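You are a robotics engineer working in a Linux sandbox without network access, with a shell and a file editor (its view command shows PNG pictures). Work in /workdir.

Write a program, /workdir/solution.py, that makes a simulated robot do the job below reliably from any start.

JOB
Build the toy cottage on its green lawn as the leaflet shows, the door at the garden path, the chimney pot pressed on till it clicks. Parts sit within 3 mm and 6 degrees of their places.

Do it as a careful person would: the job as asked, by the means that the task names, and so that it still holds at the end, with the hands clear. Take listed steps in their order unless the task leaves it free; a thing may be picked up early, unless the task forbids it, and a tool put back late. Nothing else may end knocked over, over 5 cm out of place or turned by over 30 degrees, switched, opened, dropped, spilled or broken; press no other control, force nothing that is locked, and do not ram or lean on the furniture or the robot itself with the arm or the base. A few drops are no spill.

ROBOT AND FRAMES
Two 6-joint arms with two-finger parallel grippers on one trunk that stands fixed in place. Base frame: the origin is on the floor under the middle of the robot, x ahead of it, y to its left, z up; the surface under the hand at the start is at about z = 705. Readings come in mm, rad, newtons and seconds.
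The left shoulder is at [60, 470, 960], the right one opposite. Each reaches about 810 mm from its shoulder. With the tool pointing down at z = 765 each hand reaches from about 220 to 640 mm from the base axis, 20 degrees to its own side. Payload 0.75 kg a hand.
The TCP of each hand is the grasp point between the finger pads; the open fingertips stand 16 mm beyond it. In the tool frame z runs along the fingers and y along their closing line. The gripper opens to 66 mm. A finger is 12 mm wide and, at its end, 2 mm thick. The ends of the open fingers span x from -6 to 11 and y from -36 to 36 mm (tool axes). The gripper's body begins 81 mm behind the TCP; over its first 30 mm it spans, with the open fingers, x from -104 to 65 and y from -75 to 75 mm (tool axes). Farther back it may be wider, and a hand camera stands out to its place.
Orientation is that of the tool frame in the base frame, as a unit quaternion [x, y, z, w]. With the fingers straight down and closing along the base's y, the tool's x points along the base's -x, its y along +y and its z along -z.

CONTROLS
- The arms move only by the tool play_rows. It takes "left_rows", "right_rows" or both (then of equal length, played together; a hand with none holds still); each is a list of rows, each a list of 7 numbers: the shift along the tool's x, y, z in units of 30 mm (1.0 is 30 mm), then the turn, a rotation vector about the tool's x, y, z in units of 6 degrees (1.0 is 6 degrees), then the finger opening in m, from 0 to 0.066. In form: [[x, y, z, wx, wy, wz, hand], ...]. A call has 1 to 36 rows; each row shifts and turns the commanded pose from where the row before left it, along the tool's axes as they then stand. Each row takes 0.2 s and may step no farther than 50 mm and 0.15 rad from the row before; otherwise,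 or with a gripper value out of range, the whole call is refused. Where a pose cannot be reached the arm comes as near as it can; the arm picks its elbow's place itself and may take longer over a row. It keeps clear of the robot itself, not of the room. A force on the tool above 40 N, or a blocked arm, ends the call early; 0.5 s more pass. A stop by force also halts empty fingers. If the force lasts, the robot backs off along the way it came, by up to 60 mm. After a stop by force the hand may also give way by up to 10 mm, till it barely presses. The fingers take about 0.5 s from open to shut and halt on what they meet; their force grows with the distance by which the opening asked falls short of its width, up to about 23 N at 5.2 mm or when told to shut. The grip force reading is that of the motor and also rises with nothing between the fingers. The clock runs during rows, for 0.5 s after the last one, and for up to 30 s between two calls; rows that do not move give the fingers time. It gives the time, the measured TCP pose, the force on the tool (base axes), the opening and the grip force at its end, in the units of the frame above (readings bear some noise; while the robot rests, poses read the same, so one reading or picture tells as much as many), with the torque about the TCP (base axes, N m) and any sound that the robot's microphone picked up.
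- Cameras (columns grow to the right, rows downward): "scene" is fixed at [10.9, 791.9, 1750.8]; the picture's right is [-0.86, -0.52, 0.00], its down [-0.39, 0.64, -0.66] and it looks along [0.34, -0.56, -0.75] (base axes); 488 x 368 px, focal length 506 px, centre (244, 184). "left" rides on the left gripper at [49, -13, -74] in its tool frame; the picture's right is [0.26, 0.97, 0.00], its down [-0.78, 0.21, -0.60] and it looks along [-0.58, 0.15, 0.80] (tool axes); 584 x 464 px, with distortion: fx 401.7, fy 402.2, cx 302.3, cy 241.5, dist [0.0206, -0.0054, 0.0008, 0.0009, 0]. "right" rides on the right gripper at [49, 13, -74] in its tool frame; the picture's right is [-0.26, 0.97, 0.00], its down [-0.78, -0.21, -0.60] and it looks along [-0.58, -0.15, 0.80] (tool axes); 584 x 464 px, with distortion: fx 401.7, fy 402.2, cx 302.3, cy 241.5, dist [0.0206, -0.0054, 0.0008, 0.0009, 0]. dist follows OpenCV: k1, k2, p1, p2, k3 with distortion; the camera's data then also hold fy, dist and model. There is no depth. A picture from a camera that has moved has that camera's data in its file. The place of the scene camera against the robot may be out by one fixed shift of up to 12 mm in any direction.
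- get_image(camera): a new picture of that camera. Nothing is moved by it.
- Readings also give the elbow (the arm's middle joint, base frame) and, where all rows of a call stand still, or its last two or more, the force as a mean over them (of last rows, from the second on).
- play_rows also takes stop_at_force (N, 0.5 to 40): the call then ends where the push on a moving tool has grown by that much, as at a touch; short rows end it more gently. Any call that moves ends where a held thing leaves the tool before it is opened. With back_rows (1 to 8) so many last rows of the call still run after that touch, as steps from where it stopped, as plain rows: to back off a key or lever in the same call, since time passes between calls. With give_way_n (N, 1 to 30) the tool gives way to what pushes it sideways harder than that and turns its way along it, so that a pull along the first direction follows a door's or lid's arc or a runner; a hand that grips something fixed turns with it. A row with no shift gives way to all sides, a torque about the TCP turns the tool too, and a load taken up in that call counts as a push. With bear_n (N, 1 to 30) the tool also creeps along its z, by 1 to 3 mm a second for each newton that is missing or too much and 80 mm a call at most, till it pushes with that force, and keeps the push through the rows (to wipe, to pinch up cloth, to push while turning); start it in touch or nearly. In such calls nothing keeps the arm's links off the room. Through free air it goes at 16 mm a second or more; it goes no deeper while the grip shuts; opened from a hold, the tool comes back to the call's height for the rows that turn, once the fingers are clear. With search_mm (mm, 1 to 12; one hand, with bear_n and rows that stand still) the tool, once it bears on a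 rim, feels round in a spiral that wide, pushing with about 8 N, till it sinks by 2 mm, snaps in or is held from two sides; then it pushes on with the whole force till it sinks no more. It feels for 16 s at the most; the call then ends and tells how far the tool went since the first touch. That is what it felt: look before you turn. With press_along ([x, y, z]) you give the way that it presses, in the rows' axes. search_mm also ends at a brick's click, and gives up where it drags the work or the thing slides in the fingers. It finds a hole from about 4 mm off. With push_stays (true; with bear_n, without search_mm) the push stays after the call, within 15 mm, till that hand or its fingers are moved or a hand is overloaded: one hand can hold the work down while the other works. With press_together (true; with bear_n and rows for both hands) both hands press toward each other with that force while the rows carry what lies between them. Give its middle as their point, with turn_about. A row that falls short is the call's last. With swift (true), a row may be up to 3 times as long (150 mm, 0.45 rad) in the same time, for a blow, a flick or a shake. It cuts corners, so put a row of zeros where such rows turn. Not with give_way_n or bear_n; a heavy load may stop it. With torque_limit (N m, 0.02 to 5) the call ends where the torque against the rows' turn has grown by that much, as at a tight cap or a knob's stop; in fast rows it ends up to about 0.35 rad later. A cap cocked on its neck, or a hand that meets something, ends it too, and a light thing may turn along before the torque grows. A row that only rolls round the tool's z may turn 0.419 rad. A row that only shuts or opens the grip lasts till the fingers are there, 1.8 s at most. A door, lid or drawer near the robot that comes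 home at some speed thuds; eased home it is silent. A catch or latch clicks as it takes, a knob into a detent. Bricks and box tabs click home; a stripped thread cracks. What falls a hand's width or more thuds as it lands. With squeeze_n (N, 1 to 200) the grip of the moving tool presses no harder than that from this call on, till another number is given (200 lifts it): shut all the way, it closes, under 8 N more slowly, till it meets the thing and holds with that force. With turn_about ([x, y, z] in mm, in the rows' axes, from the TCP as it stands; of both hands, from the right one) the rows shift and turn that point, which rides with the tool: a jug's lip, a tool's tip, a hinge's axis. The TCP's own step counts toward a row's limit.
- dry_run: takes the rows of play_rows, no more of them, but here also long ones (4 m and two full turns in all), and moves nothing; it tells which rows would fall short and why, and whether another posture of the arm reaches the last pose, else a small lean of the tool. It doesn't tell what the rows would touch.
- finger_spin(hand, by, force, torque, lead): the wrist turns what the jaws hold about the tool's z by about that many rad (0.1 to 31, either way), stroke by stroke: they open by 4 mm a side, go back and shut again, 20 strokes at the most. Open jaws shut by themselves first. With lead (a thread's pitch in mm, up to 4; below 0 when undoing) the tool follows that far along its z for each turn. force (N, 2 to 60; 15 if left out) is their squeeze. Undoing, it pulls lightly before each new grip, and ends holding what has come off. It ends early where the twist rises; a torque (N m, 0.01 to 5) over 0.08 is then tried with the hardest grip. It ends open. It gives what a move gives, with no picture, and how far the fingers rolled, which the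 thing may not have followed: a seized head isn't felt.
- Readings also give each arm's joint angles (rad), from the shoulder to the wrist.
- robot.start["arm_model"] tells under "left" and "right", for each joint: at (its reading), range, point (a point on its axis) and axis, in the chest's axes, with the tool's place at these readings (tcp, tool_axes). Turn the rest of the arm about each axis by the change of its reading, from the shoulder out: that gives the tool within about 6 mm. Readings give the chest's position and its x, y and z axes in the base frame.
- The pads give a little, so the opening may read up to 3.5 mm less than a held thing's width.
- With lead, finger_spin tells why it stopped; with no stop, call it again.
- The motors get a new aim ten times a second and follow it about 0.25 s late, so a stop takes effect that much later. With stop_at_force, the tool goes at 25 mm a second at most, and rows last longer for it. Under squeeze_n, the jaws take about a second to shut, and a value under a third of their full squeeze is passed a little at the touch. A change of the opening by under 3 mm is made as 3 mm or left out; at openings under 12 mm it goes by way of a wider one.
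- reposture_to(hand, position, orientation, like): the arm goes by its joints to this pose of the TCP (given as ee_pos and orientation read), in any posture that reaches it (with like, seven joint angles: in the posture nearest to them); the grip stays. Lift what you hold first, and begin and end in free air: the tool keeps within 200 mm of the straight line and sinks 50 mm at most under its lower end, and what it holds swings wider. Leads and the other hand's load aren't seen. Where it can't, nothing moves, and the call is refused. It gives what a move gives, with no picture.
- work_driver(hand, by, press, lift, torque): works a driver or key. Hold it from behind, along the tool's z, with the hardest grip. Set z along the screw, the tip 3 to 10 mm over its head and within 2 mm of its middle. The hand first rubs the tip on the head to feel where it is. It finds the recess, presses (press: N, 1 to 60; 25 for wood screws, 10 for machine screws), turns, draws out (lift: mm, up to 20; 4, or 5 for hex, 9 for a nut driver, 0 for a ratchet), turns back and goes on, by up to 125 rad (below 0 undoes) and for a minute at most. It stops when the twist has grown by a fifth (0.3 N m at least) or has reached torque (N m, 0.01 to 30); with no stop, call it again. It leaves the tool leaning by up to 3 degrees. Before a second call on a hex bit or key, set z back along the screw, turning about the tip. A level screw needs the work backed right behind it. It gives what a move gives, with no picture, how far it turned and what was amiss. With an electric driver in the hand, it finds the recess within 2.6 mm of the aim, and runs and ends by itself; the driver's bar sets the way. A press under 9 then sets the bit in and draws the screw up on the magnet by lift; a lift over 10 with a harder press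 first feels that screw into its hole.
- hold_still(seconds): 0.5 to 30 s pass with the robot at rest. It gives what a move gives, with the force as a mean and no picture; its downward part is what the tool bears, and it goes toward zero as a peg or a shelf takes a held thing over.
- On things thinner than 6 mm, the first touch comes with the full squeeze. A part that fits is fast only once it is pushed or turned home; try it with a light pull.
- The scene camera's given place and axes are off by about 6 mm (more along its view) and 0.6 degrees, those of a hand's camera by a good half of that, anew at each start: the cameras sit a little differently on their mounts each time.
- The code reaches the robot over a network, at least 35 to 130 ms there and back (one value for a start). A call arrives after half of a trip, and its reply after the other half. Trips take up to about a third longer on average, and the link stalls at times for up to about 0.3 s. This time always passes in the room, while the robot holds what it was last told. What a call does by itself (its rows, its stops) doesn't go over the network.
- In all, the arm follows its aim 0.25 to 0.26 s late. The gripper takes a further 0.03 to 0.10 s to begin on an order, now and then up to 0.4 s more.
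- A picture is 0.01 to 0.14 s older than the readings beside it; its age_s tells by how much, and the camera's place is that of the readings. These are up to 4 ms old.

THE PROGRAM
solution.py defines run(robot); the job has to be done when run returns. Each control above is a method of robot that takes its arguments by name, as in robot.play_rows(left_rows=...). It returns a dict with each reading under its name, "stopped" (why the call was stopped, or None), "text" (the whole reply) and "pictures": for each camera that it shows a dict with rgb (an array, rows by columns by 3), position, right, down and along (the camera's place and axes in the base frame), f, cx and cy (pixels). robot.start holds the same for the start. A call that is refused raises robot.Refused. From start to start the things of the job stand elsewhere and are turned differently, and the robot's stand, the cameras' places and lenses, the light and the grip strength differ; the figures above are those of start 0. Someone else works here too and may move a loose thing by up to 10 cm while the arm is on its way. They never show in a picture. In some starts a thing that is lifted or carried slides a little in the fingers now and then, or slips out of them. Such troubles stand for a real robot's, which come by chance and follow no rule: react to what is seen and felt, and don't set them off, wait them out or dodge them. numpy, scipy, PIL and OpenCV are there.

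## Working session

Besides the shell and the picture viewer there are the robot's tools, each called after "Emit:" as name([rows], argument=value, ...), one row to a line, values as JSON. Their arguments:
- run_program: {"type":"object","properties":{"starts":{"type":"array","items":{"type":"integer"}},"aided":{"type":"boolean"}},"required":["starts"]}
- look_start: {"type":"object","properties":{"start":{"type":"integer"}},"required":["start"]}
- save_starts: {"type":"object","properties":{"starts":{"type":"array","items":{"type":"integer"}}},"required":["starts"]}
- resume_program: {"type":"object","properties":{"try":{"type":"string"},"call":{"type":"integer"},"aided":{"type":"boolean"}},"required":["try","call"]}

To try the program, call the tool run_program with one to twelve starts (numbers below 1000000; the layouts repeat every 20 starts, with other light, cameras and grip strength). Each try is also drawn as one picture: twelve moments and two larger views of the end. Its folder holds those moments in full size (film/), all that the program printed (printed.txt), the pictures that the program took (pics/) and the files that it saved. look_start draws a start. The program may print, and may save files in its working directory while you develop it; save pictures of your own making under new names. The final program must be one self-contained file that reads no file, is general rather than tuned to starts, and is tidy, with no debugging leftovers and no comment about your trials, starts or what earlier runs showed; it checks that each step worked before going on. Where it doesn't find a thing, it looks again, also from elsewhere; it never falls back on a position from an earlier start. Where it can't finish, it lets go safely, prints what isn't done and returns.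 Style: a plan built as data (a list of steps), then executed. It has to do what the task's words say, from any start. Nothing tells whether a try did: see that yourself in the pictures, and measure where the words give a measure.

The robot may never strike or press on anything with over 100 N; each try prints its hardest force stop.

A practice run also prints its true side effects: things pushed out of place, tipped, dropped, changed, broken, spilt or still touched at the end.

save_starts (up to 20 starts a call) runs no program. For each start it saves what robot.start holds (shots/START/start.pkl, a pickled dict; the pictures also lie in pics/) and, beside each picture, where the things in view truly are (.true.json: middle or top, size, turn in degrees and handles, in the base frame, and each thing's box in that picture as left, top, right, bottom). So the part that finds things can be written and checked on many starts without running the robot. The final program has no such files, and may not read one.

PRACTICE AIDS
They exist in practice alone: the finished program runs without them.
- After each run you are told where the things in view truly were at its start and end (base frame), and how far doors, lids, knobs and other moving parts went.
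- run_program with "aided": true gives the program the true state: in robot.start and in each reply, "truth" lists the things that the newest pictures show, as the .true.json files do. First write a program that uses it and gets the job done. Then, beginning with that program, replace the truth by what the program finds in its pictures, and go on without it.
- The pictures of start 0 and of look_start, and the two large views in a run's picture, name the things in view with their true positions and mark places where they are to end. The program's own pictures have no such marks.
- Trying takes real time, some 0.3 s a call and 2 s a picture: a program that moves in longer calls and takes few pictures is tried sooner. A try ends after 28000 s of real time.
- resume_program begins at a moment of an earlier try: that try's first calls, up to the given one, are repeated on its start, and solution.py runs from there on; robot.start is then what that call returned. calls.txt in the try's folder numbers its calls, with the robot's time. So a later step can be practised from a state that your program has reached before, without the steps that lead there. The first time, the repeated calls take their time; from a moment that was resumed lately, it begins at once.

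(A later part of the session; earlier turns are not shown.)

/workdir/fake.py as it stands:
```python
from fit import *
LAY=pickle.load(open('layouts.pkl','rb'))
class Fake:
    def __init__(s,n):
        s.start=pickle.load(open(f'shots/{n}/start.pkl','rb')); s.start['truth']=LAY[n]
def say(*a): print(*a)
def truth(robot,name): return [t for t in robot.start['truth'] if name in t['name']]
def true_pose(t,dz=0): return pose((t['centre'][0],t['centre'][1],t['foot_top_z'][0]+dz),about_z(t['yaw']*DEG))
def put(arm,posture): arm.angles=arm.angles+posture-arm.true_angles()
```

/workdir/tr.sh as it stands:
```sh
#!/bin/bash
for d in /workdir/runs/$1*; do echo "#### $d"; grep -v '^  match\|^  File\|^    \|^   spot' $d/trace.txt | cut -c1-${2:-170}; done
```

```bash
cd /workdir && ./tr.sh 022 150 | grep -v '^lower\|^vantage\|^align 0'
```

```text
#### /workdir/runs/022_start1
===== post
pickup left 0.2 [ -4.2   0.   93.  180.   -0.    0. ]
gripped 19.1 [-0.02 -0.36  0.68  0.07  0.14 -0.1 ]
put left 0.2 [  -4.29   -0.02  100.85 -179.95    0.39    0.8 ]
align 1 [0.47 0.3  0.66 0.19 0.24 0.  ]
ease [-0.71 -0.41  1.   -0.03  0.14 -0.13] [ 5.3 -5.8 -6.8]
entered [ 0.4   0.04  9.69  0.11 -0.55  0.02]
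SEATED post [np.True_, np.True_] [ 0.47  0.33  0.01 -0.22  0.33  0.64] [0.47 0.26 0.31 0.21 0.32 0.62]
===== post
pickup left 0.1 [   0.      4.2    93.    127.28 -127.28   -0.  ]
gripped 19.1 [-0.41  0.53 -0.36 -0.02 -0.03  0.03]
put left 0.2 [   0.15    4.76   93.02  126.72 -127.24   -0.7 ]
align 1 [0.56 0.25 0.6  0.12 0.07 0.26]
ease [ 0.41  0.69  0.09  0.03 -0.12  0.07] [ 1.9 -3.6  4.1]
entered [ 0.22 -0.03  8.77 -0.61 -0.07  0.1 ]
SEATED post [np.True_, np.True_] [-0.17 -0.37  0.25 -0.04  0.21  0.53] [0.3  0.32 0.3  0.23 0.23 0.64]
===== post
pickup left 0.1 [ -4.2   0.   93.  180.   -0.    0. ]
gripped 19.1 [ 0.4   0.51  0.44 -0.13  0.12  0.15]
put left 0.1 [ -5.11  -0.01  99.89 179.93  -0.56   0.47]
align 1 [0.17 0.69 0.11 0.04 0.06 0.15]
ease [-0.24 -0.27  0.24  0.05  0.11 -0.01] [-4.5  3.7  4.1]
entered [-0.18  0.26  8.68 -0.03 -0.12  0.12]
SEATED post [np.True_, np.True_] [-0.13  0.25 -0.03 -0.1   0.15  0.37] [0.5  0.27 0.54 0.22 0.36 0.62]
===== post
pickup left 0.1 [   0.      4.2    93.    127.28 -127.28   -0.  ]
gripped 19.1 [-0.59 -0.74 -0.14  0.07  0.    0.08]
put left 0.1 [   0.14    5.03   92.89  127.07 -127.28   -0.11]
align 1 [0.67 0.1  0.15 0.24 0.07 0.05]
ease [-0.54 -0.38  0.6   0.02  0.16  0.04] [-3.8  2.9  2.5]
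entered [-1.01  0.76  9.68  0.75  0.14  0.04]
SEATED post [np.True_, np.True_] [-0.17 -0.05  0.16  0.03 -0.11  0.04] [0.3  0.51 0.46 0.35 0.24 0.67]
===== blue panel
pickup left 0.2 [ -4.2   0.   76.  180.   -0.    0. ]
gripped 4.0 [-0.38 -0.2   0.12  0.02  0.04  0.15]
put left 0.2 [  -4.2     0.01   76.38 -179.77   -0.01    0.35]
align 1 [0.29 0.25 1.   0.19 0.04 0.07]
ease [-0.21 -0.11 -0.45  0.03  0.05  0.12] [ 1.4 -2.4  4.6]
ease [ 0.54 -0.18 -0.21 -0.16  0.07  0.13] [ 12.5 -11.9  -2.3]
ease [-0.53 -0.29 -0.66 -0.1  -0.52 -0.07] [-10.5  11.9  -0.9]
ease [-1.11 -0.11 -0.87  0.2  -0.16  0.06] [-10.1  11.8  -1.1]
entered [-0.72  0.34 72.34  0.18  0.14 -0.14]
SEATED blue panel [np.True_, np.True_] [ 0.33  0.36 -0.15  0.04  0.49  0.11] [0.48 0.2  0.35 0.18 0.49 0.2 ]
===== white panel
pickup left 0.3 [  4.2   0.   76.    0.  180.    0. ]
gripped 4.0 [ 0.19 -0.09  0.36 -0.21  0.22  0.12]
put left 0.2 [ -3.87   0.01  75.66 179.9    0.02   0.3 ]
align 1 [0.54 0.48 0.16 0.05 0.04 0.08]
ease [ 0.91 -0.33 -0.69 -0.2  -0.11  0.18] [-0.1 -1.2  3.8]
ease [-1.43  0.48  0.41  0.09 -0.17 -0.09] [  6.5 -11.2  -4.4]
ease [-0.04  0.16 -0.57  0.41  0.39  0.14] [-11.7  15.6  -2.3]
ease [-0.04  0.   -0.47  0.09  0.32  0.15] [-11.5  15.4  -1.3]
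entered [ 0.1   0.49 72.6   0.17  0.25  0.22]
SEATED white panel [np.True_, np.True_] [-0.09  0.61  0.69 -0.27  0.07  0.15] [0.62 0.18 0.24 0.17 0.47 0.27]
===== white panel
pickup left 0.1 [  4.2   0.   76.    0.  180.    0. ]
gripped 4.0 [-0.06  0.17  0.02 -0.04 -0.02  0.02]
put left 0.1 [ -3.86  -0.04  75.89 179.77  -0.06   0.11]
align 1 [0.19 0.01 0.38 0.03 0.06 0.05]
ease [ 0.28 -0.15 -0.52 -0.11 -0.14 -0.06] [-0.6 -0.9  4.5]
ease [ 0.29 -0.03 -0.49  0.07 -0.1  -0.09] [ 10.6 -10.8  -1.3]
ease [-0.65 -0.74  0.12 -0.19  0.42 -0.1 ] [-8.9  9.5 -1.2]
ease [ 0.4  -0.03  0.56  0.    0.43 -0.02] [-9.2  9.5 -1.3]
entered [ 0.43 -0.33 73.95  0.03  0.44 -0.14]
SEATED white panel [np.True_, np.True_] [-0.16  0.43  0.4  -0.18 -0.12  0.07] [0.6  0.19 0.24 0.18 0.49 0.28]
===== yellow panel
pickup left 0.2 [ -4.2   0.   76.  180.   -0.    0. ]
gripped 4.0 [-0.39  0.14  0.12  0.06  0.05 -0.02]
put left 0.2 [  -4.2     0.02   76.28 -179.75   -0.24    1.09]
align 1 [0.95 0.29 0.07 0.07 0.03 0.11]
ease [-0.18  0.27  0.21 -0.08  0.11  0.18] [ 2.  -2.7  5.4]
ease [ 0.29 -0.29 -0.07  0.08  0.15  0.29] [  9.  -14.1  -2. ]
ease [ 0.11  0.79 -0.1   0.26 -0.27 -0.2 ] [-7.7 12.8 -1.6]
ease [-0.27 -0.03 -0.35 -0.24 -0.07 -0.15] [-7.1 12.7 -0.7]
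entered [-0.03 -0.2  72.68 -0.21  0.06 -0.1 ]
SEATED yellow panel [np.True_, np.True_] [ 0.13  0.53 -0.13  0.2   0.04  0.05] [0.48 0.26 0.34 0.22 0.49 0.22]
===== roof
pickup right 0.6 [ -7.9    0.    69.43 176.07  -0.    37.42]
gripped 27.4 [-0.5   0.21 -1.16 -0.06 -0.01 -0.01]
put right 0.3 [   9.07    0.1    70.64    0.08 -156.07   -0.12]
align 1 [1.22 0.52 2.1  0.01 0.09 0.09]
ease [-0.51  0.11 -1.27  0.24  0.33 -0.24] [ -8.3 -13.8  -1.3]
ease [ 0.53 -0.47  1.14  0.12  0.14 -0.21] [4.9 7.6 6.5]
entered [ 0.79 -0.14  1.16  0.16  0.2  -0.03]
SEATED roof [np.True_, np.True_] [ 0.34 -0.1   0.75 -0.03  0.12  0.06] [0.44 0.25 0.32 0.15 0.12 0.17]
===== pot
pickup right 1.0 [-11.56   0.     9.77 137.89  -0.   115.7 ]
gripped 16.9 [-0.03 -0.09 -0.3  -0.12  0.24 -0.12]
put right 0.8 [-11.51   3.21   8.84 128.17 -16.46 110.46]
  REFUSED reposture_to it found no way there; nothing moved
align 1 [0.15 0.82 0.96 0.18 0.2  0.15]
ease [ 0.01 -0.48 -0.01  0.36  0.26  0.12] [ -7.8 -10.3   4.9]
entered [-0.15 -0.25  4.13  0.36  0.37  0.15]
ease [ 0.89 -0.28  1.92  0.17 -0.07  0.46] [-8.1 -9.8  7.8]
bear [ 1.08 -0.84  1.8   0.1  -0.18  0.4 ] [-3.5 -6.   5.8] 
bear [ 1.17 -1.07  1.56  0.26 -0.18  0.3 ] [-3.4 -3.7 10.1] 
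bear [ 1.05 -1.    1.5   0.25 -0.3   0.41] [-3.6 -3.5  9.3] 
bear [ 0.92 -1.06  1.43  0.15 -0.33  0.45] [-0.2 -0.3 12.4] 
bear [ 0.93 -1.16  1.33  0.51 -0.34  0.34] [-2.2 -1.9 14.6] 
  call 416 play_rows stopped None ['heard: snap']
bear [ 0.93 -0.97  0.08  0.66 -0.25  0.33] [-2.4 -3.  16. ] snap
SEATED pot [np.True_, np.True_] [ 0.32  0.01  0.64  0.01  0.08 -0.02] [0.37 0.18 0.25 0.54 0.78 1.24]
cpu 25.505471482
#### /workdir/runs/022_start4
===== post
pickup left 0.7 [ -0.    -0.58  94.02 114.04 114.04 -24.24]
gripped 19.1 [-0.27  0.54  0.03 -0.02  0.09  0.09]
put left 0.2 [  -1.2     0.21   93.36 -176.22   -0.56   36.26]
align 1 [0.1  0.95 1.65 0.12 0.03 0.1 ]
ease [-0.2   1.06 -1.93  0.36 -0.15  0.03] [-11.9  17.7   2.4]
entered [ 0.35 -0.11  7.37 -0.98 -0.21  0.08]
SEATED post [np.True_, np.True_] [ 0.23 -0.15  0.45  0.13 -0.14  0.29] [0.4  0.27 0.29 0.22 0.32 0.51]
===== post
pickup left 0.6 [ -0.    -1.83  93.85 118.71 118.71 -16.68]
gripped 19.1 [-0.63 -0.32  0.18 -0.14 -0.03  0.03]
put left 0.4 [  -2.69    0.11   93.99 -178.11   -0.24   25.25]
align 1 [0.01 0.7  1.04 0.19 0.15 0.05]
ease [ 0.01  0.47 -0.86  0.25 -0.17  0.11] [ 1.1 -2.7  4.7]
entered [ 0.15 -0.6   8.25 -0.6  -0.14  0.27]
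SEATED post [np.True_, np.True_] [-0.13 -0.16 -0.36  0.21 -0.26 -0.14] [0.31 0.45 0.41 0.33 0.23 0.62]
===== post
pickup left 0.1 [   0.      4.2    93.    127.28 -127.28   -0.  ]
gripped 19.3 [-0.63 -0.09 -0.29  0.16 -0.08 -0.01]
put left 0.1 [ -0.12  -4.88  92.65 127.38 126.31   0.73]
align 1 [0.08 0.51 0.32 0.02 0.04 0.15]
ease [ 0.71  0.18  0.31  0.07 -0.06  0.09] [ 0.8 -2.3  4.8]
entered [-0.27 -0.66  8.58 -0.72  0.01  0.2 ]
SEATED post [np.True_, np.True_] [-0.36 -0.04 -0.19 -0.03  0.13  0.26] [0.3  0.52 1.17 0.44 0.27 0.71]
===== post
pickup left 0.1 [  4.2   0.   93.    0.  180.    0. ]
gripped 19.3 [-0.97 -0.2   0.88 -0.11  0.04  0.04]
put left 0.1 [   0.08    4.7    91.37  127.15 -127.29    0.06]
align 1 [0.3  0.   0.31 0.03 0.19 0.07]
ease [ 0.57 -1.19 -0.06 -0.37 -0.22 -0.03] [-2.1  1.8  4.6]
entered [-0.16 -1.05  8.41 -0.09  0.39 -0.11]
SEATED post [np.True_, np.True_] [ 0.54  0.06  0.17 -0.   -0.    0.58] [0.4  0.31 0.27 0.24 0.3  0.67]
===== blue panel
pickup left 0.3 [  2.91   0.    76.5    0.   172.     0.  ]
gripped 4.0 [ 0.48  0.26  0.06 -0.14 -0.1  -0.  ]
put left 0.2 [  -2.9    -0.     76.57 -179.51    0.02   12.81]
align 1 [0.52 0.09 0.25 0.17 0.03 0.03]
ease [ 0.86  0.72  1.65  0.25 -0.16 -0.02] [-0.7  0.2  4.5]
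ease [ 1.69 -0.54 -1.19  0.19  0.22 -0.05] [  9.2 -17.6  -3. ]
ease [-0.96 -0.23 -1.16 -0.25 -0.53 -0.06] [-10.2  17.6  -1.1]
ease [-0.42  0.04 -0.93 -0.1  -0.45 -0.01] [-10.4  17.9  -1.6]
entered [-0.18  0.   71.94 -0.09 -0.48  0.15]
SEATED blue panel [np.True_, np.True_] [-0.1   0.63 -0.26  0.45  0.32  0.2 ] [0.47 0.31 0.34 0.25 0.51 0.26]
===== white panel
pickup left 0.2 [  4.2   0.   76.    0.  180.    0. ]
gripped 4.0 [ 0.63 -0.18 -0.04 -0.07 -0.09 -0.31]
put left 0.2 [  2.98   0.    75.79  -0.01 179.94  -0.01]
align 1 [0.72 0.42 0.49 0.   0.11 0.27]
ease [ 1.24 -1.09 -2.   -0.37 -0.15  0.02] [-4.3  8.8  0.7]
ease [ 0.52  0.01  0.46  0.   -0.3  -0.23] [-1.4  3.8  3.8]
ease [ 0.09 -0.59 -1.61 -0.04  0.16 -0.03] [-10.2  15.9  -0.8]
ease [ 0.12 -1.55 -0.44 -0.17  0.21 -0.11] [-8.8 12.2  1.1]
entered [ 1.01 -1.74 72.6  -0.19  0.18 -0.46]
SEATED white panel [np.True_, np.True_] [-0.07 -0.15  0.31 -0.18  0.29  0.47] [0.62 0.2  0.26 0.17 0.54 0.27]
===== white panel
pickup left 2.6 [  27.88   -0.     76.14 -164.44    0.     73.21]
gripped 4.0 [-0.71 -0.3  -0.12  0.02  0.03 -0.05]
relay 0.3 [-14.52   0.    74.49 178.25  -0.    25.05]
gripped 4.0 [ 0.57  0.74  0.3  -0.27  0.09  0.12]
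put right 0.6 [  14.77    0.07   73.81    0.02 -164.46   -0.2 ]
  REFUSED reposture_to it found no way there; nothing moved
align 1 [2.93 0.17 2.36 0.07 0.27 0.15]
ease [ 1.58  1.53  1.02  0.25 -0.15 -0.09] [0.8 3.8 5.8]
ease [-0.72  0.92 -0.73 -0.    0.32  0.23] [ 8.7 13.6  0.1]
ease [-0.3   0.19 -0.34  0.17 -0.66  0.22] [ -7.7 -14.    0.3]
ease [-0.11  0.45 -0.05  0.11 -0.1  -0.08] [-10.2 -12.8  -0.1]
entered [-1.5   0.08 72.33  0.11  0.06 -0.12]
SEATED white panel [np.False_, np.True_] [-0.16 -0.17 -0.57  0.36 -0.29 -0.21] [0.56 0.55 1.86 0.46 0.56 0.33]
===== yellow panel
pickup left 0.3 [  2.91   0.    76.5    0.   172.     0.  ]
gripped 4.0 [-0.   -0.41 -0.08 -0.05 -0.28  0.04]
put left 0.2 [  -2.89    0.     76.75 -179.43   -0.05   12.71]
align 1 [0.26 0.39 0.47 0.06 0.07 0.09]
ease [-0.44 -0.19 -0.59  0.05  0.24  0.22] [-10.9  14.3   0.3]
ease [0.66 0.37 0.59 0.12 0.07 0.26] [ 14.2 -19.7  -1.5]
ease [-0.39  0.3  -1.04  0.16 -0.93  0.07] [-9.5 13.8 -1.5]
ease [-0.54 -0.76 -1.59 -0.19 -0.36  0.08] [-13.1  17.9  -2.2]
entered [-0.03 -0.19 72.16 -0.15 -0.41  0.19]
SEATED yellow panel [np.True_, np.True_] [-0.08  0.38  0.18  0.11  0.27  0.48] [0.47 0.27 0.29 0.24 0.42 0.24]
===== roof
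pickup right 0.1 [  4.2   0.   72.    0.  180.    0. ]
gripped 27.5 [-0.03 -0.1   0.86 -0.03 -0.03 -0.05]
put right 0.1 [ -4.43  -0.04  71.13 179.93   0.14  -0.01]
align 1 [0.12 0.28 2.01 0.27 0.05 0.21]
ease [-0.45  0.19 -0.43 -0.03  0.15 -0.29] [1.6 2.7 3.7]
ease [ 0.54  0.05  1.37  0.02 -0.32 -0.06] [ -8.3 -12.3   3.5]
entered [ 0.51  0.15  1.34  0.01 -0.34 -0.08]
SEATED roof [np.True_, np.True_] [ 0.58  0.23  0.85  0.45 -0.2  -0.26] [0.26 0.39 0.34 0.15 0.12 0.23]
===== pot
pickup right 0.5 [-11.13   0.    15.85 163.14  -0.    76.07]
gripped 18.2 [ 0.89  1.26 -0.35 -0.05  0.29  0.17]
put right 0.5 [   9.52    5.78   16.77   33.2  -124.38   16.18]
align 1 [0.56 0.36 0.   0.11 0.27 0.25]
ease [-0.35  0.53 -1.59  0.24  0.09  0.17] [-4.4 -4.1  3.7]
entered [-0.51  0.2   2.79  0.05  0.52  0.16]
ease [0.11 0.15 1.94 0.08 0.16 0.13] [-11.6  -9.1   4.8]
bear [0.13 0.08 1.9  0.02 0.08 0.13] [-3.5 -2.7  7.2] 
bear [ 0.02 -0.08  1.68  0.07 -0.09  0.05] [-3.8 -3.6  9.5] 
bear [ 0.03 -0.19  1.59  0.18 -0.49 -0.1 ] [-4.6 -4.3 12. ] 
  call 466 play_rows stopped None ['heard: snap']
bear [ 0.03 -0.13  0.48  0.07 -0.68 -0.03] [ 6.9  3.3 15.2] snap
  call 467 play_rows stopped None ["right hand out of reach, approached as far as the arm can: row 1 (row 1: the arm can't take that pose from this po
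SEATED pot [np.True_, np.True_] [-0.13 -0.07  0.66 -0.04  0.28 -0.  ] [0.32 0.26 0.44 0.57 0.66 1.24]
cpu 28.913529940999997
```

View /workdir/runs/022_start4/film.png

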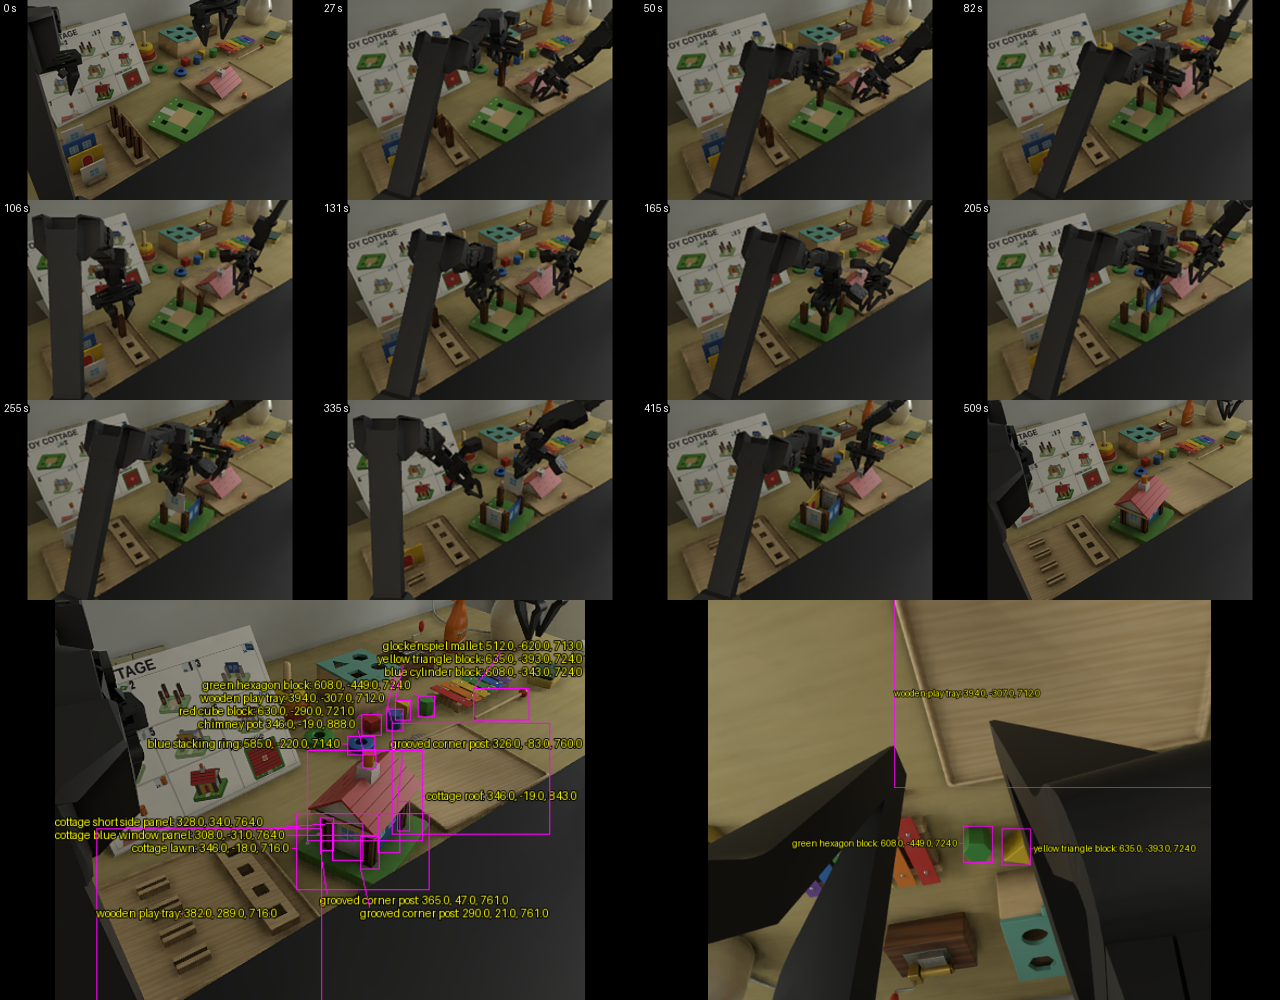

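```bash
cd /workdir && grep 'out of reach' runs/022_start4/trace.txt | cut -c1-600; grep -B3 -A6 'SEATED white panel \[np.False_' runs/022_start4/trace.txt | cut -c1-200; cat t23.py
```

```text
  call 467 play_rows stopped None ["right hand out of reach, approached as far as the arm can: row 1 (row 1: the arm can't take that pose from this posture; short by 0.0 mm and 0.052 rad)"]
  match d117 call 328 left white panel 0.22/26
  match d118 call 329 right lawn 0.99/114 post 0.50/19 post 0.93/27 post 0.83/22 post 0.00/4 white panel 0.05/20 blue panel 0.50/13 white panel 0.81/46 finger 0.95/41 finger 0.74/83
  match d119 call 329 right lawn 0.99/114 post 0.50/19 post 0.93/27 post 0.83/22 post 0.00/4 blue panel 0.50/13 white panel 0.81/46 finger 0.95/41 finger 0.75/83
SEATED white panel [np.False_, np.True_] [-0.16 -0.17 -0.57  0.36 -0.29 -0.21] [0.56 0.55 1.86 0.46 0.56 0.33]
===== yellow panel
pickup left 0.3 [  2.91   0.    76.5    0.   172.     0.  ]
  match d120 call 332 left lawn 0.88/55 post 0.87/22 post 0.90/31 white panel 0.50/7 yellow panel 0.95/57 roof 0.44/3 finger 1.00/78 finger 0.86/70
  match d121 call 335 left lawn 0.85/55 post 0.80/9 post 0.95/21 white panel 0.00/6 yellow panel 0.96/72 finger 1.00/78 finger 0.65/70
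gripped 4.0 [-0.   -0.41 -0.08 -0.05 -0.28  0.04]
  match d122 call 341 left lawn 0.96/31 post 0.92/12 yellow panel 0.57/62 finger 0.95/57 finger 0.69/35
from fake import *
def load(f):
    d=json.load(open(f[:-4]+'.json')); d['rgb']=cv2.imread(f)[...,::-1]; return d
def kit_shape():
    return Shape([Solid(apply(s,x.points),x.colour) for s in POST_SLOTS for x in [Solid(box((-10,10),(-10,10),(0,99)),'brown')]]+[Solid(apply(s,x.points),x.colour) for s,k in zip(PANEL_SLOTS,((69,"white"),(99,"yellow"),(99,"blue"),(69,"white"))) for x in panel_shape(*k).solids])
if __name__=='__main__':
  ims=[]
  for n in map(int,sys.argv[1:]):
    fs=sorted(glob.glob(f'runs/012_start{n}/pics/00[1-9]*.png')); job=Job(Fake(n)); w=job.world
    for f,(shape,col,rest,turns) in zip(fs,((roof_shape(),'red',shift(z=711),2),(pot_shape(),'orange',shift(z=718)@spin(y=87.3*DEG),1),(lawn_shape(),'green',shift(z=727),1),(kit_shape(),"brown",shift(z=705),1))):
        a=job.rig.left if 'left' in f else job.rig.right; pic=Picture(load(f)); a.note(min(a.postures(pic.given@inverse(a.mount)),key=lambda o:o[1])[0]); a.picture=pic
        t0=time.time(); S=Search(w,pic,a.camera,()); r=S.places(shape,col,rest,turns,lambda p:p[0]<max(truth(Fake(n),"tray"),key=lambda t:t["centre"][1])["centre"][0]+140)
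        print(n,col,'%.1fs'%(time.time()-t0),[("%.2f"%q,*np.round(apply(T,shape.middle)[:2]).astype(int).tolist(),int(yaw_of(T)/DEG)) for q,T in r[:5]])
        im=base(pic)
        if r:
            b=Body(World(),'x',None,r[0][1],np.zeros(6),shape); wire(im,pic,a.camera,b)
        ims.append(cv2.resize(im,None,fx=.8,fy=.8,interpolation=cv2.INTER_AREA))
  grid(ims,4,'v/m1.png')
```

```bash
cd /workdir && wc -l src/*.py && cat build.sh && cat src/a_geometry.py src/b_colour.py
```

```text
  205 src/a_geometry.py
  110 src/b_colour.py
  215 src/c_world.py
   82 src/c_z_search.py
   70 src/d_shapes.py
  216 src/e_arm.py
  273 src/f_rig.py
   81 src/g_parts.py
  112 src/g_z_planner.py
  402 src/h_job.py
 1766 total
#!/bin/bash
# usage: build.sh [experiment.py]  -> solution.py
cd /workdir; cat src/*.py > lib.py
if [ -n "$1" ]; then cat lib.py dev.py tracing.py aid.py $1 | grep -v '^from plot' > solution.py; else cp lib.py solution.py; fi
"""Builds the toy cottage with two soft arms, steered by their hand cameras.

One filter holds the poses of all parts and the calibration of both arms; each picture is matched,
edge by edge, against solid models of the parts. One hand works while the other one watches.
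Lengths are in mm; a pose is a 4 x 4 matrix; a twist is a shift followed by a rotation vector.
"""
import itertools
from collections import namedtuple
from contextlib import contextmanager, suppress

import cv2
import numpy as np
from scipy.spatial import ConvexHull
from scipy.spatial.transform import Rotation

UP = np.array([0.0, 0.0, 1.0])
DOWNWARD = np.diag([-1.0, 1.0, -1.0, 1.0])
DEG = np.pi / 180
TABLE = 705.0


class Trouble(Exception):
    """A step did not work."""


class NoWay(Trouble):
    """An arm can't get to where it should."""


# ---------------------------------------------------------------- poses

def turn(vector):
    return cv2.Rodrigues(np.asarray(vector, float))[0]


def turn_vector(matrix):
    return Rotation.from_matrix(matrix).as_rotvec()


def pose(place=(0, 0, 0), rotation=None):
    result = np.eye(4)
    result[:3, 3] = place
    if rotation is not None:
        result[:3, :3] = rotation
    return result


def shift(x=0.0, y=0.0, z=0.0):
    return pose((x, y, z))


def spin(x=0.0, y=0.0, z=0.0):
    return pose(rotation=turn((x, y, z)))


def about_y(angle):
    return np.array([[np.cos(angle), 0, np.sin(angle)], [0, 1, 0], [-np.sin(angle), 0, np.cos(angle)]])


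def about_z(angle):
    return np.array([[np.cos(angle), -np.sin(angle), 0], [np.sin(angle), np.cos(angle), 0], [0, 0, 1]])


def inverse(frame):
    return pose(-frame[:3, :3].T @ frame[:3, 3], frame[:3, :3].T)


def apply(frame, points):
    return np.asarray(points, float) @ frame[:3, :3].T + frame[:3, 3]


def from_twist(twist):
    return pose(twist[:3], turn(twist[3:]))


def to_twist(frame):
    return np.r_[frame[:3, 3], turn_vector(frame[:3, :3])]


def adjoint(frame):
    """Maps a twist in the frame's own axes to one in its parent's."""
    result = np.zeros((6, 6))
    result[:3, :3] = result[3:, 3:] = frame[:3, :3]
    result[:3, 3:] = np.cross(frame[:3, 3], frame[:3, :3].T).T
    return result


def blend(first, second, share):
    step = turn_vector(second[:3, :3] @ first[:3, :3].T)
    return pose(first[:3, 3] + share * (second[:3, 3] - first[:3, 3]), turn(share * step) @ first[:3, :3])


def gap(first, second):
    """The distance and the angle between two poses."""
    twist = to_twist(inverse(first) @ second)
    return np.linalg.norm(twist[:3]), np.linalg.norm(twist[3:])


def yaw_of(frame):
    return np.arctan2(frame[1, 0], frame[0, 0])


def unit(vector):
    return vector / np.maximum(np.linalg.norm(vector, axis=-1, keepdims=True), 1e-12)


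# ---------------------------------------------------------------- shapes

class Solid:
    """A convex piece of one colour. Its outline is matched in pictures if it has a weight."""

    def __init__(self, points, colour, weight=1.0):
        self.points = np.asarray(points, float)
        self.colour, self.weight = colour, weight
        hull = ConvexHull(self.points)
        _, first, face = np.unique(np.round(hull.equations, 4) + 0.0, axis=0, return_index=True,
                                   return_inverse=True)
        self.planes = hull.equations[first]
        self.edges = [(*self.points[np.delete(hull.simplices[i], k)], hull.equations[i, :3], hull.equations[j, :3])
                      for i in range(len(face)) for k, j in enumerate(hull.neighbors[i])
                      if i < j and face[i] != face[j]]


class Shape:
    """Solids that move as one."""

    def __init__(self, solids):
        self.solids = solids
        self.planes = np.vstack([s.planes for s in solids])
        self.starts = np.cumsum([0] + [len(s.planes) for s in solids[:-1]])
        self.colours = np.array([COLOURS.index(s.colour) for s in solids])
        self.weights = np.array([s.weight for s in solids])
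        self.middles = np.array([s.points.mean(0) for s in solids])
        self.edges = np.array([e for s in solids for e in s.edges])
        self.owners = np.repeat(np.arange(len(solids)), [len(s.edges) for s in solids])
        self.points = np.vstack([s.points for s in solids])
        self.low, self.high = self.points.min(0), self.points.max(0)
        self.middle = (self.low + self.high) / 2
        self.radius = np.linalg.norm(self.points - self.middle, axis=1).max()
        beads = np.vstack([np.linspace(a, b, int(np.linalg.norm(b - a) / 4) + 2) for a, b in self.edges[:, :2]])
        self.beads = beads[np.unique(np.round(beads / 7), axis=0, return_index=True)[1]]

    def distances(self, points):
        """About how far each point lies outside the shape."""
        return np.maximum.reduceat(self.planes[:, :3] @ points.T + self.planes[:, 3:], self.starts).min(0)

    def distance(self, other, placed, enough):
        """About how far another shape, placed so in this one's frame, is from it. It tells no more than enough."""
        least = enough
        if np.linalg.norm(apply(placed, other.middle) - self.middle) < self.radius + other.radius + enough:
            for one, beads in ((self, apply(placed, other.beads)), (other, apply(inverse(placed), self.beads))):
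                beads = beads[((beads > one.low - enough) & (beads < one.high + enough)).all(1)]
                least = min(least, one.distances(beads).min()) if len(beads) else least
        return least

    def cast(self, origin, rays):
        """How far each unit ray goes before it meets the shape, and the colour that it meets."""
        far, colour = np.full(len(rays), np.inf), np.zeros(len(rays), int)
        to_middle = self.middle - origin
        near = np.flatnonzero(to_middle @ to_middle - np.maximum(rays @ to_middle, 0) ** 2 < self.radius ** 2)
        if len(near):
            slope = self.planes[:, :3] @ rays[near].T + 1e-12
            reach = -(self.planes[:, :3] @ origin + self.planes[:, 3])[:, None] / slope
            enter = np.maximum.reduceat(np.where(slope < 0, reach, -np.inf), self.starts)
            leave = np.minimum.reduceat(np.where(slope > 0, reach, np.inf), self.starts)
            enter[(enter > leave) | (enter < 1)] = np.inf
            far[near], colour[near] = enter.min(0), self.colours[enter.argmin(0)]
        return far, colour

    def outline(self, eye, angle):
        """Points on the solids' outlines, about that angle apart as seen from the eye.

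        Gives the points, the outward normals of their planes of sight, their colours and weights.
        """
        first, last, one, other = self.edges.transpose(1, 0, 2)
        sight = first - eye
        keep = ((sight * one).sum(1) * (sight * other).sum(1) < 0) & (self.weights[self.owners] > 0)
        first, last, owners = first[keep], last[keep], self.owners[keep]
        normals = unit(np.cross(first - eye, last - first))
        normals *= -np.sign(((self.middles[owners] - eye) * normals).sum(1))[:, None]
        span = np.linalg.norm(unit(first - eye) - unit(last - eye), axis=1) / angle
        counts = np.maximum(np.round(span), 1).astype(int)
        edge = np.repeat(np.arange(len(counts)), counts)
        share = (np.arange(len(edge)) - np.repeat(np.cumsum(counts) - counts, counts) + 0.5) / counts[edge]
        points = first[edge] + share[:, None] * (last - first)[edge]
        weights = self.weights[owners] * np.minimum(span / counts, 1)
        return points, normals[edge], self.colours[owners][edge], weights[edge]


def box(xs, ys, zs):
    return np.array(list(itertools.product(xs, ys, zs)), float)


def disc(radius, heights, x=0.0, y=0.0, sides=24):
    angles = np.arange(sides) * 2 * np.pi / sides
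    radius = radius * 2 / (1 + np.cos(np.pi / sides))
    return np.array([(x + radius * np.cos(a), y + radius * np.sin(a), z) for a in angles for z in heights])


def rounded(half_x, half_y, radius, heights):
    return np.vstack([disc(radius, heights, x * (half_x - radius), y * (half_y - radius), 20)
                      for x, y in CORNERS])


CORNERS = ((1, 1), (-1, 1), (-1, -1), (1, -1))


# ---------------------------------------------------------------- colours

# For each colour: its means of log(R/G), log(B/G) and log(brightness / that of the wood around),
# and their spreads.
COLOUR_MODEL = {
    "wood": [((0.10, -0.50, -0.05), (0.07, 0.09, 0.30)), ((0.20, -0.45, 0.0), (0.07, 0.09, 0.25)),
             ((0.24, -0.62, -0.6), (0.08, 0.12, 0.30))],
    "green": [((-0.50, -0.85, -0.2), (0.13, 0.15, 0.35)), ((-0.55, -1.1, -1.0), (0.16, 0.25, 0.5)),
              ((-0.35, -0.6, 0.0), (0.08, 0.15, 0.3))],
    "brown": [((0.45, -0.55, -0.75), (0.11, 0.15, 0.35)), ((0.35, -0.32, -0.35), (0.08, 0.10, 0.25)),
              ((0.5, -0.6, -1.4), (0.16, 0.2, 0.4))],
    "white": [((0.02, -0.13, 0.2), (0.07, 0.10, 0.25)), ((0.10, -0.22, -0.15), (0.07, 0.08, 0.2))],
    "black": [((0.0, -0.12, -1.1), (0.08, 0.14, 0.45))],
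    "blue": [((-0.65, 0.42, -0.5), (0.25, 0.15, 0.4)), ((-0.25, 0.2, -0.4), (0.15, 0.12, 0.4))],
    "yellow": [((0.2, -1.3, 0.0), (0.08, 0.28, 0.35))],
    "red": [((1.0, -0.18, -0.45), (0.2, 0.13, 0.35)), ((0.5, -0.05, 0.1), (0.17, 0.08, 0.3))],
    "orange": [((0.55, -1.1, -0.1), (0.11, 0.25, 0.4))],
    "other": [((0.0, -0.4, -0.4), (1.2, 1.2, 1.5))],
}
COLOURS = list(COLOUR_MODEL)
COLOUR_LOW, COLOUR_HIGH, COLOUR_BINS = np.array([-1.4, -2.2, -2.4]), np.array([1.6, 1.0, 1.2]), (100, 80, 24)


def colour_table():
    """The chance of each colour, over a grid of colour features."""
    grid = np.stack(np.meshgrid(*[low + (np.arange(n) + 0.5) * (high - low) / n for low, high, n
                                  in zip(COLOUR_LOW, COLOUR_HIGH, COLOUR_BINS)], indexing="ij"), -1)
    table = np.stack([np.mean([(1 + (((grid - mean) / spread) ** 2).sum(-1) / 8) ** -5.5 / np.prod(spread)
                               for mean, spread in modes], 0) for modes in COLOUR_MODEL.values()], -1)
    return (table / table.sum(-1, keepdims=True)).reshape(-1, len(COLOURS)).astype(np.float32)


COLOUR_TABLE = colour_table()


def colour_features(rgb):
    logs = np.log(np.maximum(rgb, 0) + 3)
    return np.stack([logs[..., 0] - logs[..., 1], logs[..., 2] - logs[..., 1],
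                     np.log(np.maximum(rgb, 0) @ np.float32([0.4, 0.45, 0.15]) + 3)], -1)


class Picture:
    """An undistorted picture with the means to read colours and edges from it."""

    def __init__(self, data):
        self.rgb = np.asarray(data["rgb"], np.float32)
        self.focal = np.array([data["f"], data.get("fy", data["f"])])
        self.centre = np.array([data["cx"], data["cy"]])
        self.size = np.array(self.rgb.shape[1::-1])
        if "dist" in data:
            lens = np.array([[self.focal[0], 0, self.centre[0]], [0, self.focal[1], self.centre[1]], [0, 0, 1]])
            maps = cv2.initUndistortRectifyMap(lens, np.asarray(data["dist"], float), None, lens,
                                               tuple(map(int, self.size)), cv2.CV_32FC1)
            self.rgb = cv2.remap(self.rgb, *maps, cv2.INTER_CUBIC, borderMode=cv2.BORDER_REPLICATE)
        axes = np.column_stack([data["right"], data["down"], data["along"]])
        self.given = pose(data["position"], Rotation.from_matrix(axes).as_matrix())
        self.smooth = cv2.GaussianBlur(self.rgb, (0, 0), 1.2)
        self.tint = np.array([0.0, 0.0, 4.6])

    def wood_tint(self):
        """How the features of the table's wood differ from their usual values, if the picture shows enough of it."""
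        features = colour_features(self.smooth[::6, ::6])
        rays = self.rays(6 * np.indices(features.shape[:2])[::-1].transpose(1, 2, 0)) @ self.given[:3, :3].T
        ground = self.given[:3, 3] + rays * (TABLE - self.given[2, 3]) / np.minimum(rays[..., 2:], -1e-3)
        wood = features[(np.abs(ground[..., :2] - (480, 0)) < (220, 560)).all(-1)
                        & (np.abs(features[..., :2] - (0.13, -0.525)) < (0.23, 0.325)).all(-1)]
        if len(wood) < 400:
            return None
        return np.median(wood[wood[:, 2] > np.percentile(wood[:, 2], 90) - 0.7], 0) - (0.12, -0.43, -0.05)

    def cells(self, rgb):
        """The rows of the colour table for these RGB values."""
        cell = (colour_features(rgb) - self.tint - COLOUR_LOW) / (COLOUR_HIGH - COLOUR_LOW) * COLOUR_BINS
        return np.ravel_multi_index(tuple(np.moveaxis(cell.astype(int), -1, 0)), COLOUR_BINS, mode="clip")

    def chances(self):
        return COLOUR_TABLE[self.cells(self.smooth)]

    def project(self, points):
        return points[..., :2] / np.maximum(points[..., 2:], 1e-3) * self.focal + self.centre

    def rays(self, pixels):
        flat = (np.asarray(pixels, float) - self.centre) / self.focal
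        return unit(np.concatenate([flat, np.ones_like(flat[..., :1])], -1))

    def holds(self, pixels, margin=6):
        return ((pixels > margin) & (pixels < self.size - 1 - margin)).all(-1)

    def find_edges(self, pixels, normals, inner, outer, reach, keep=3):
        """For each outline point, the offsets along its normal of the edges that suit it best, and how well."""
        steps = np.arange(-reach - 4, reach + 5)
        lines = pixels[:, None] + steps[:, None] * normals[:, None]
        along = normals[:, None, ::-1] * (1, -1)
        profile = np.mean([cv2.remap(self.rgb, (lines + k * along).astype(np.float32), None, cv2.INTER_LINEAR,
                                     borderMode=cv2.BORDER_REPLICATE) for k in (-2, -1, 0, 1, 2)], 0)
        calm = cv2.GaussianBlur(profile, (5, 1), 0.8)
        slope = np.linalg.norm(calm[:, 2:] - calm[:, :-2], axis=2)
        before, here, after = slope[:, 2:-4], slope[:, 3:-3], slope[:, 4:-2]
        offsets = steps[4:-4] + np.clip((before - after) / (2 * (before - 2 * here + after) - 1e-6), -0.5, 0.5)
        cells = self.cells(cv2.blur(profile, (3, 1)))
        inside, outside = cells[:, 1:-7], cells[:, 7:-1]
        own = COLOUR_TABLE[inside, inner[:, None]] - COLOUR_TABLE[outside, inner[:, None]]
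        behind = COLOUR_TABLE[outside, outer[:, None]] - COLOUR_TABLE[inside, outer[:, None]]
        suits = np.clip(own, 0, 1) ** 0.5 * (0.7 + 0.3 * np.clip(behind, -1, 1))
        contrast = here / (calm[:, 4:-4].mean(2) + 15)
        suits *= np.clip(contrast / 0.12 - 0.3, 0, 1) * (here >= before) * (here > after) * self.holds(lines[:, 4:-4], 4)
        best = np.argsort(-suits, axis=1)[:, :keep]
        return np.take_along_axis(offsets, best, 1), np.take_along_axis(suits, best, 1)
```

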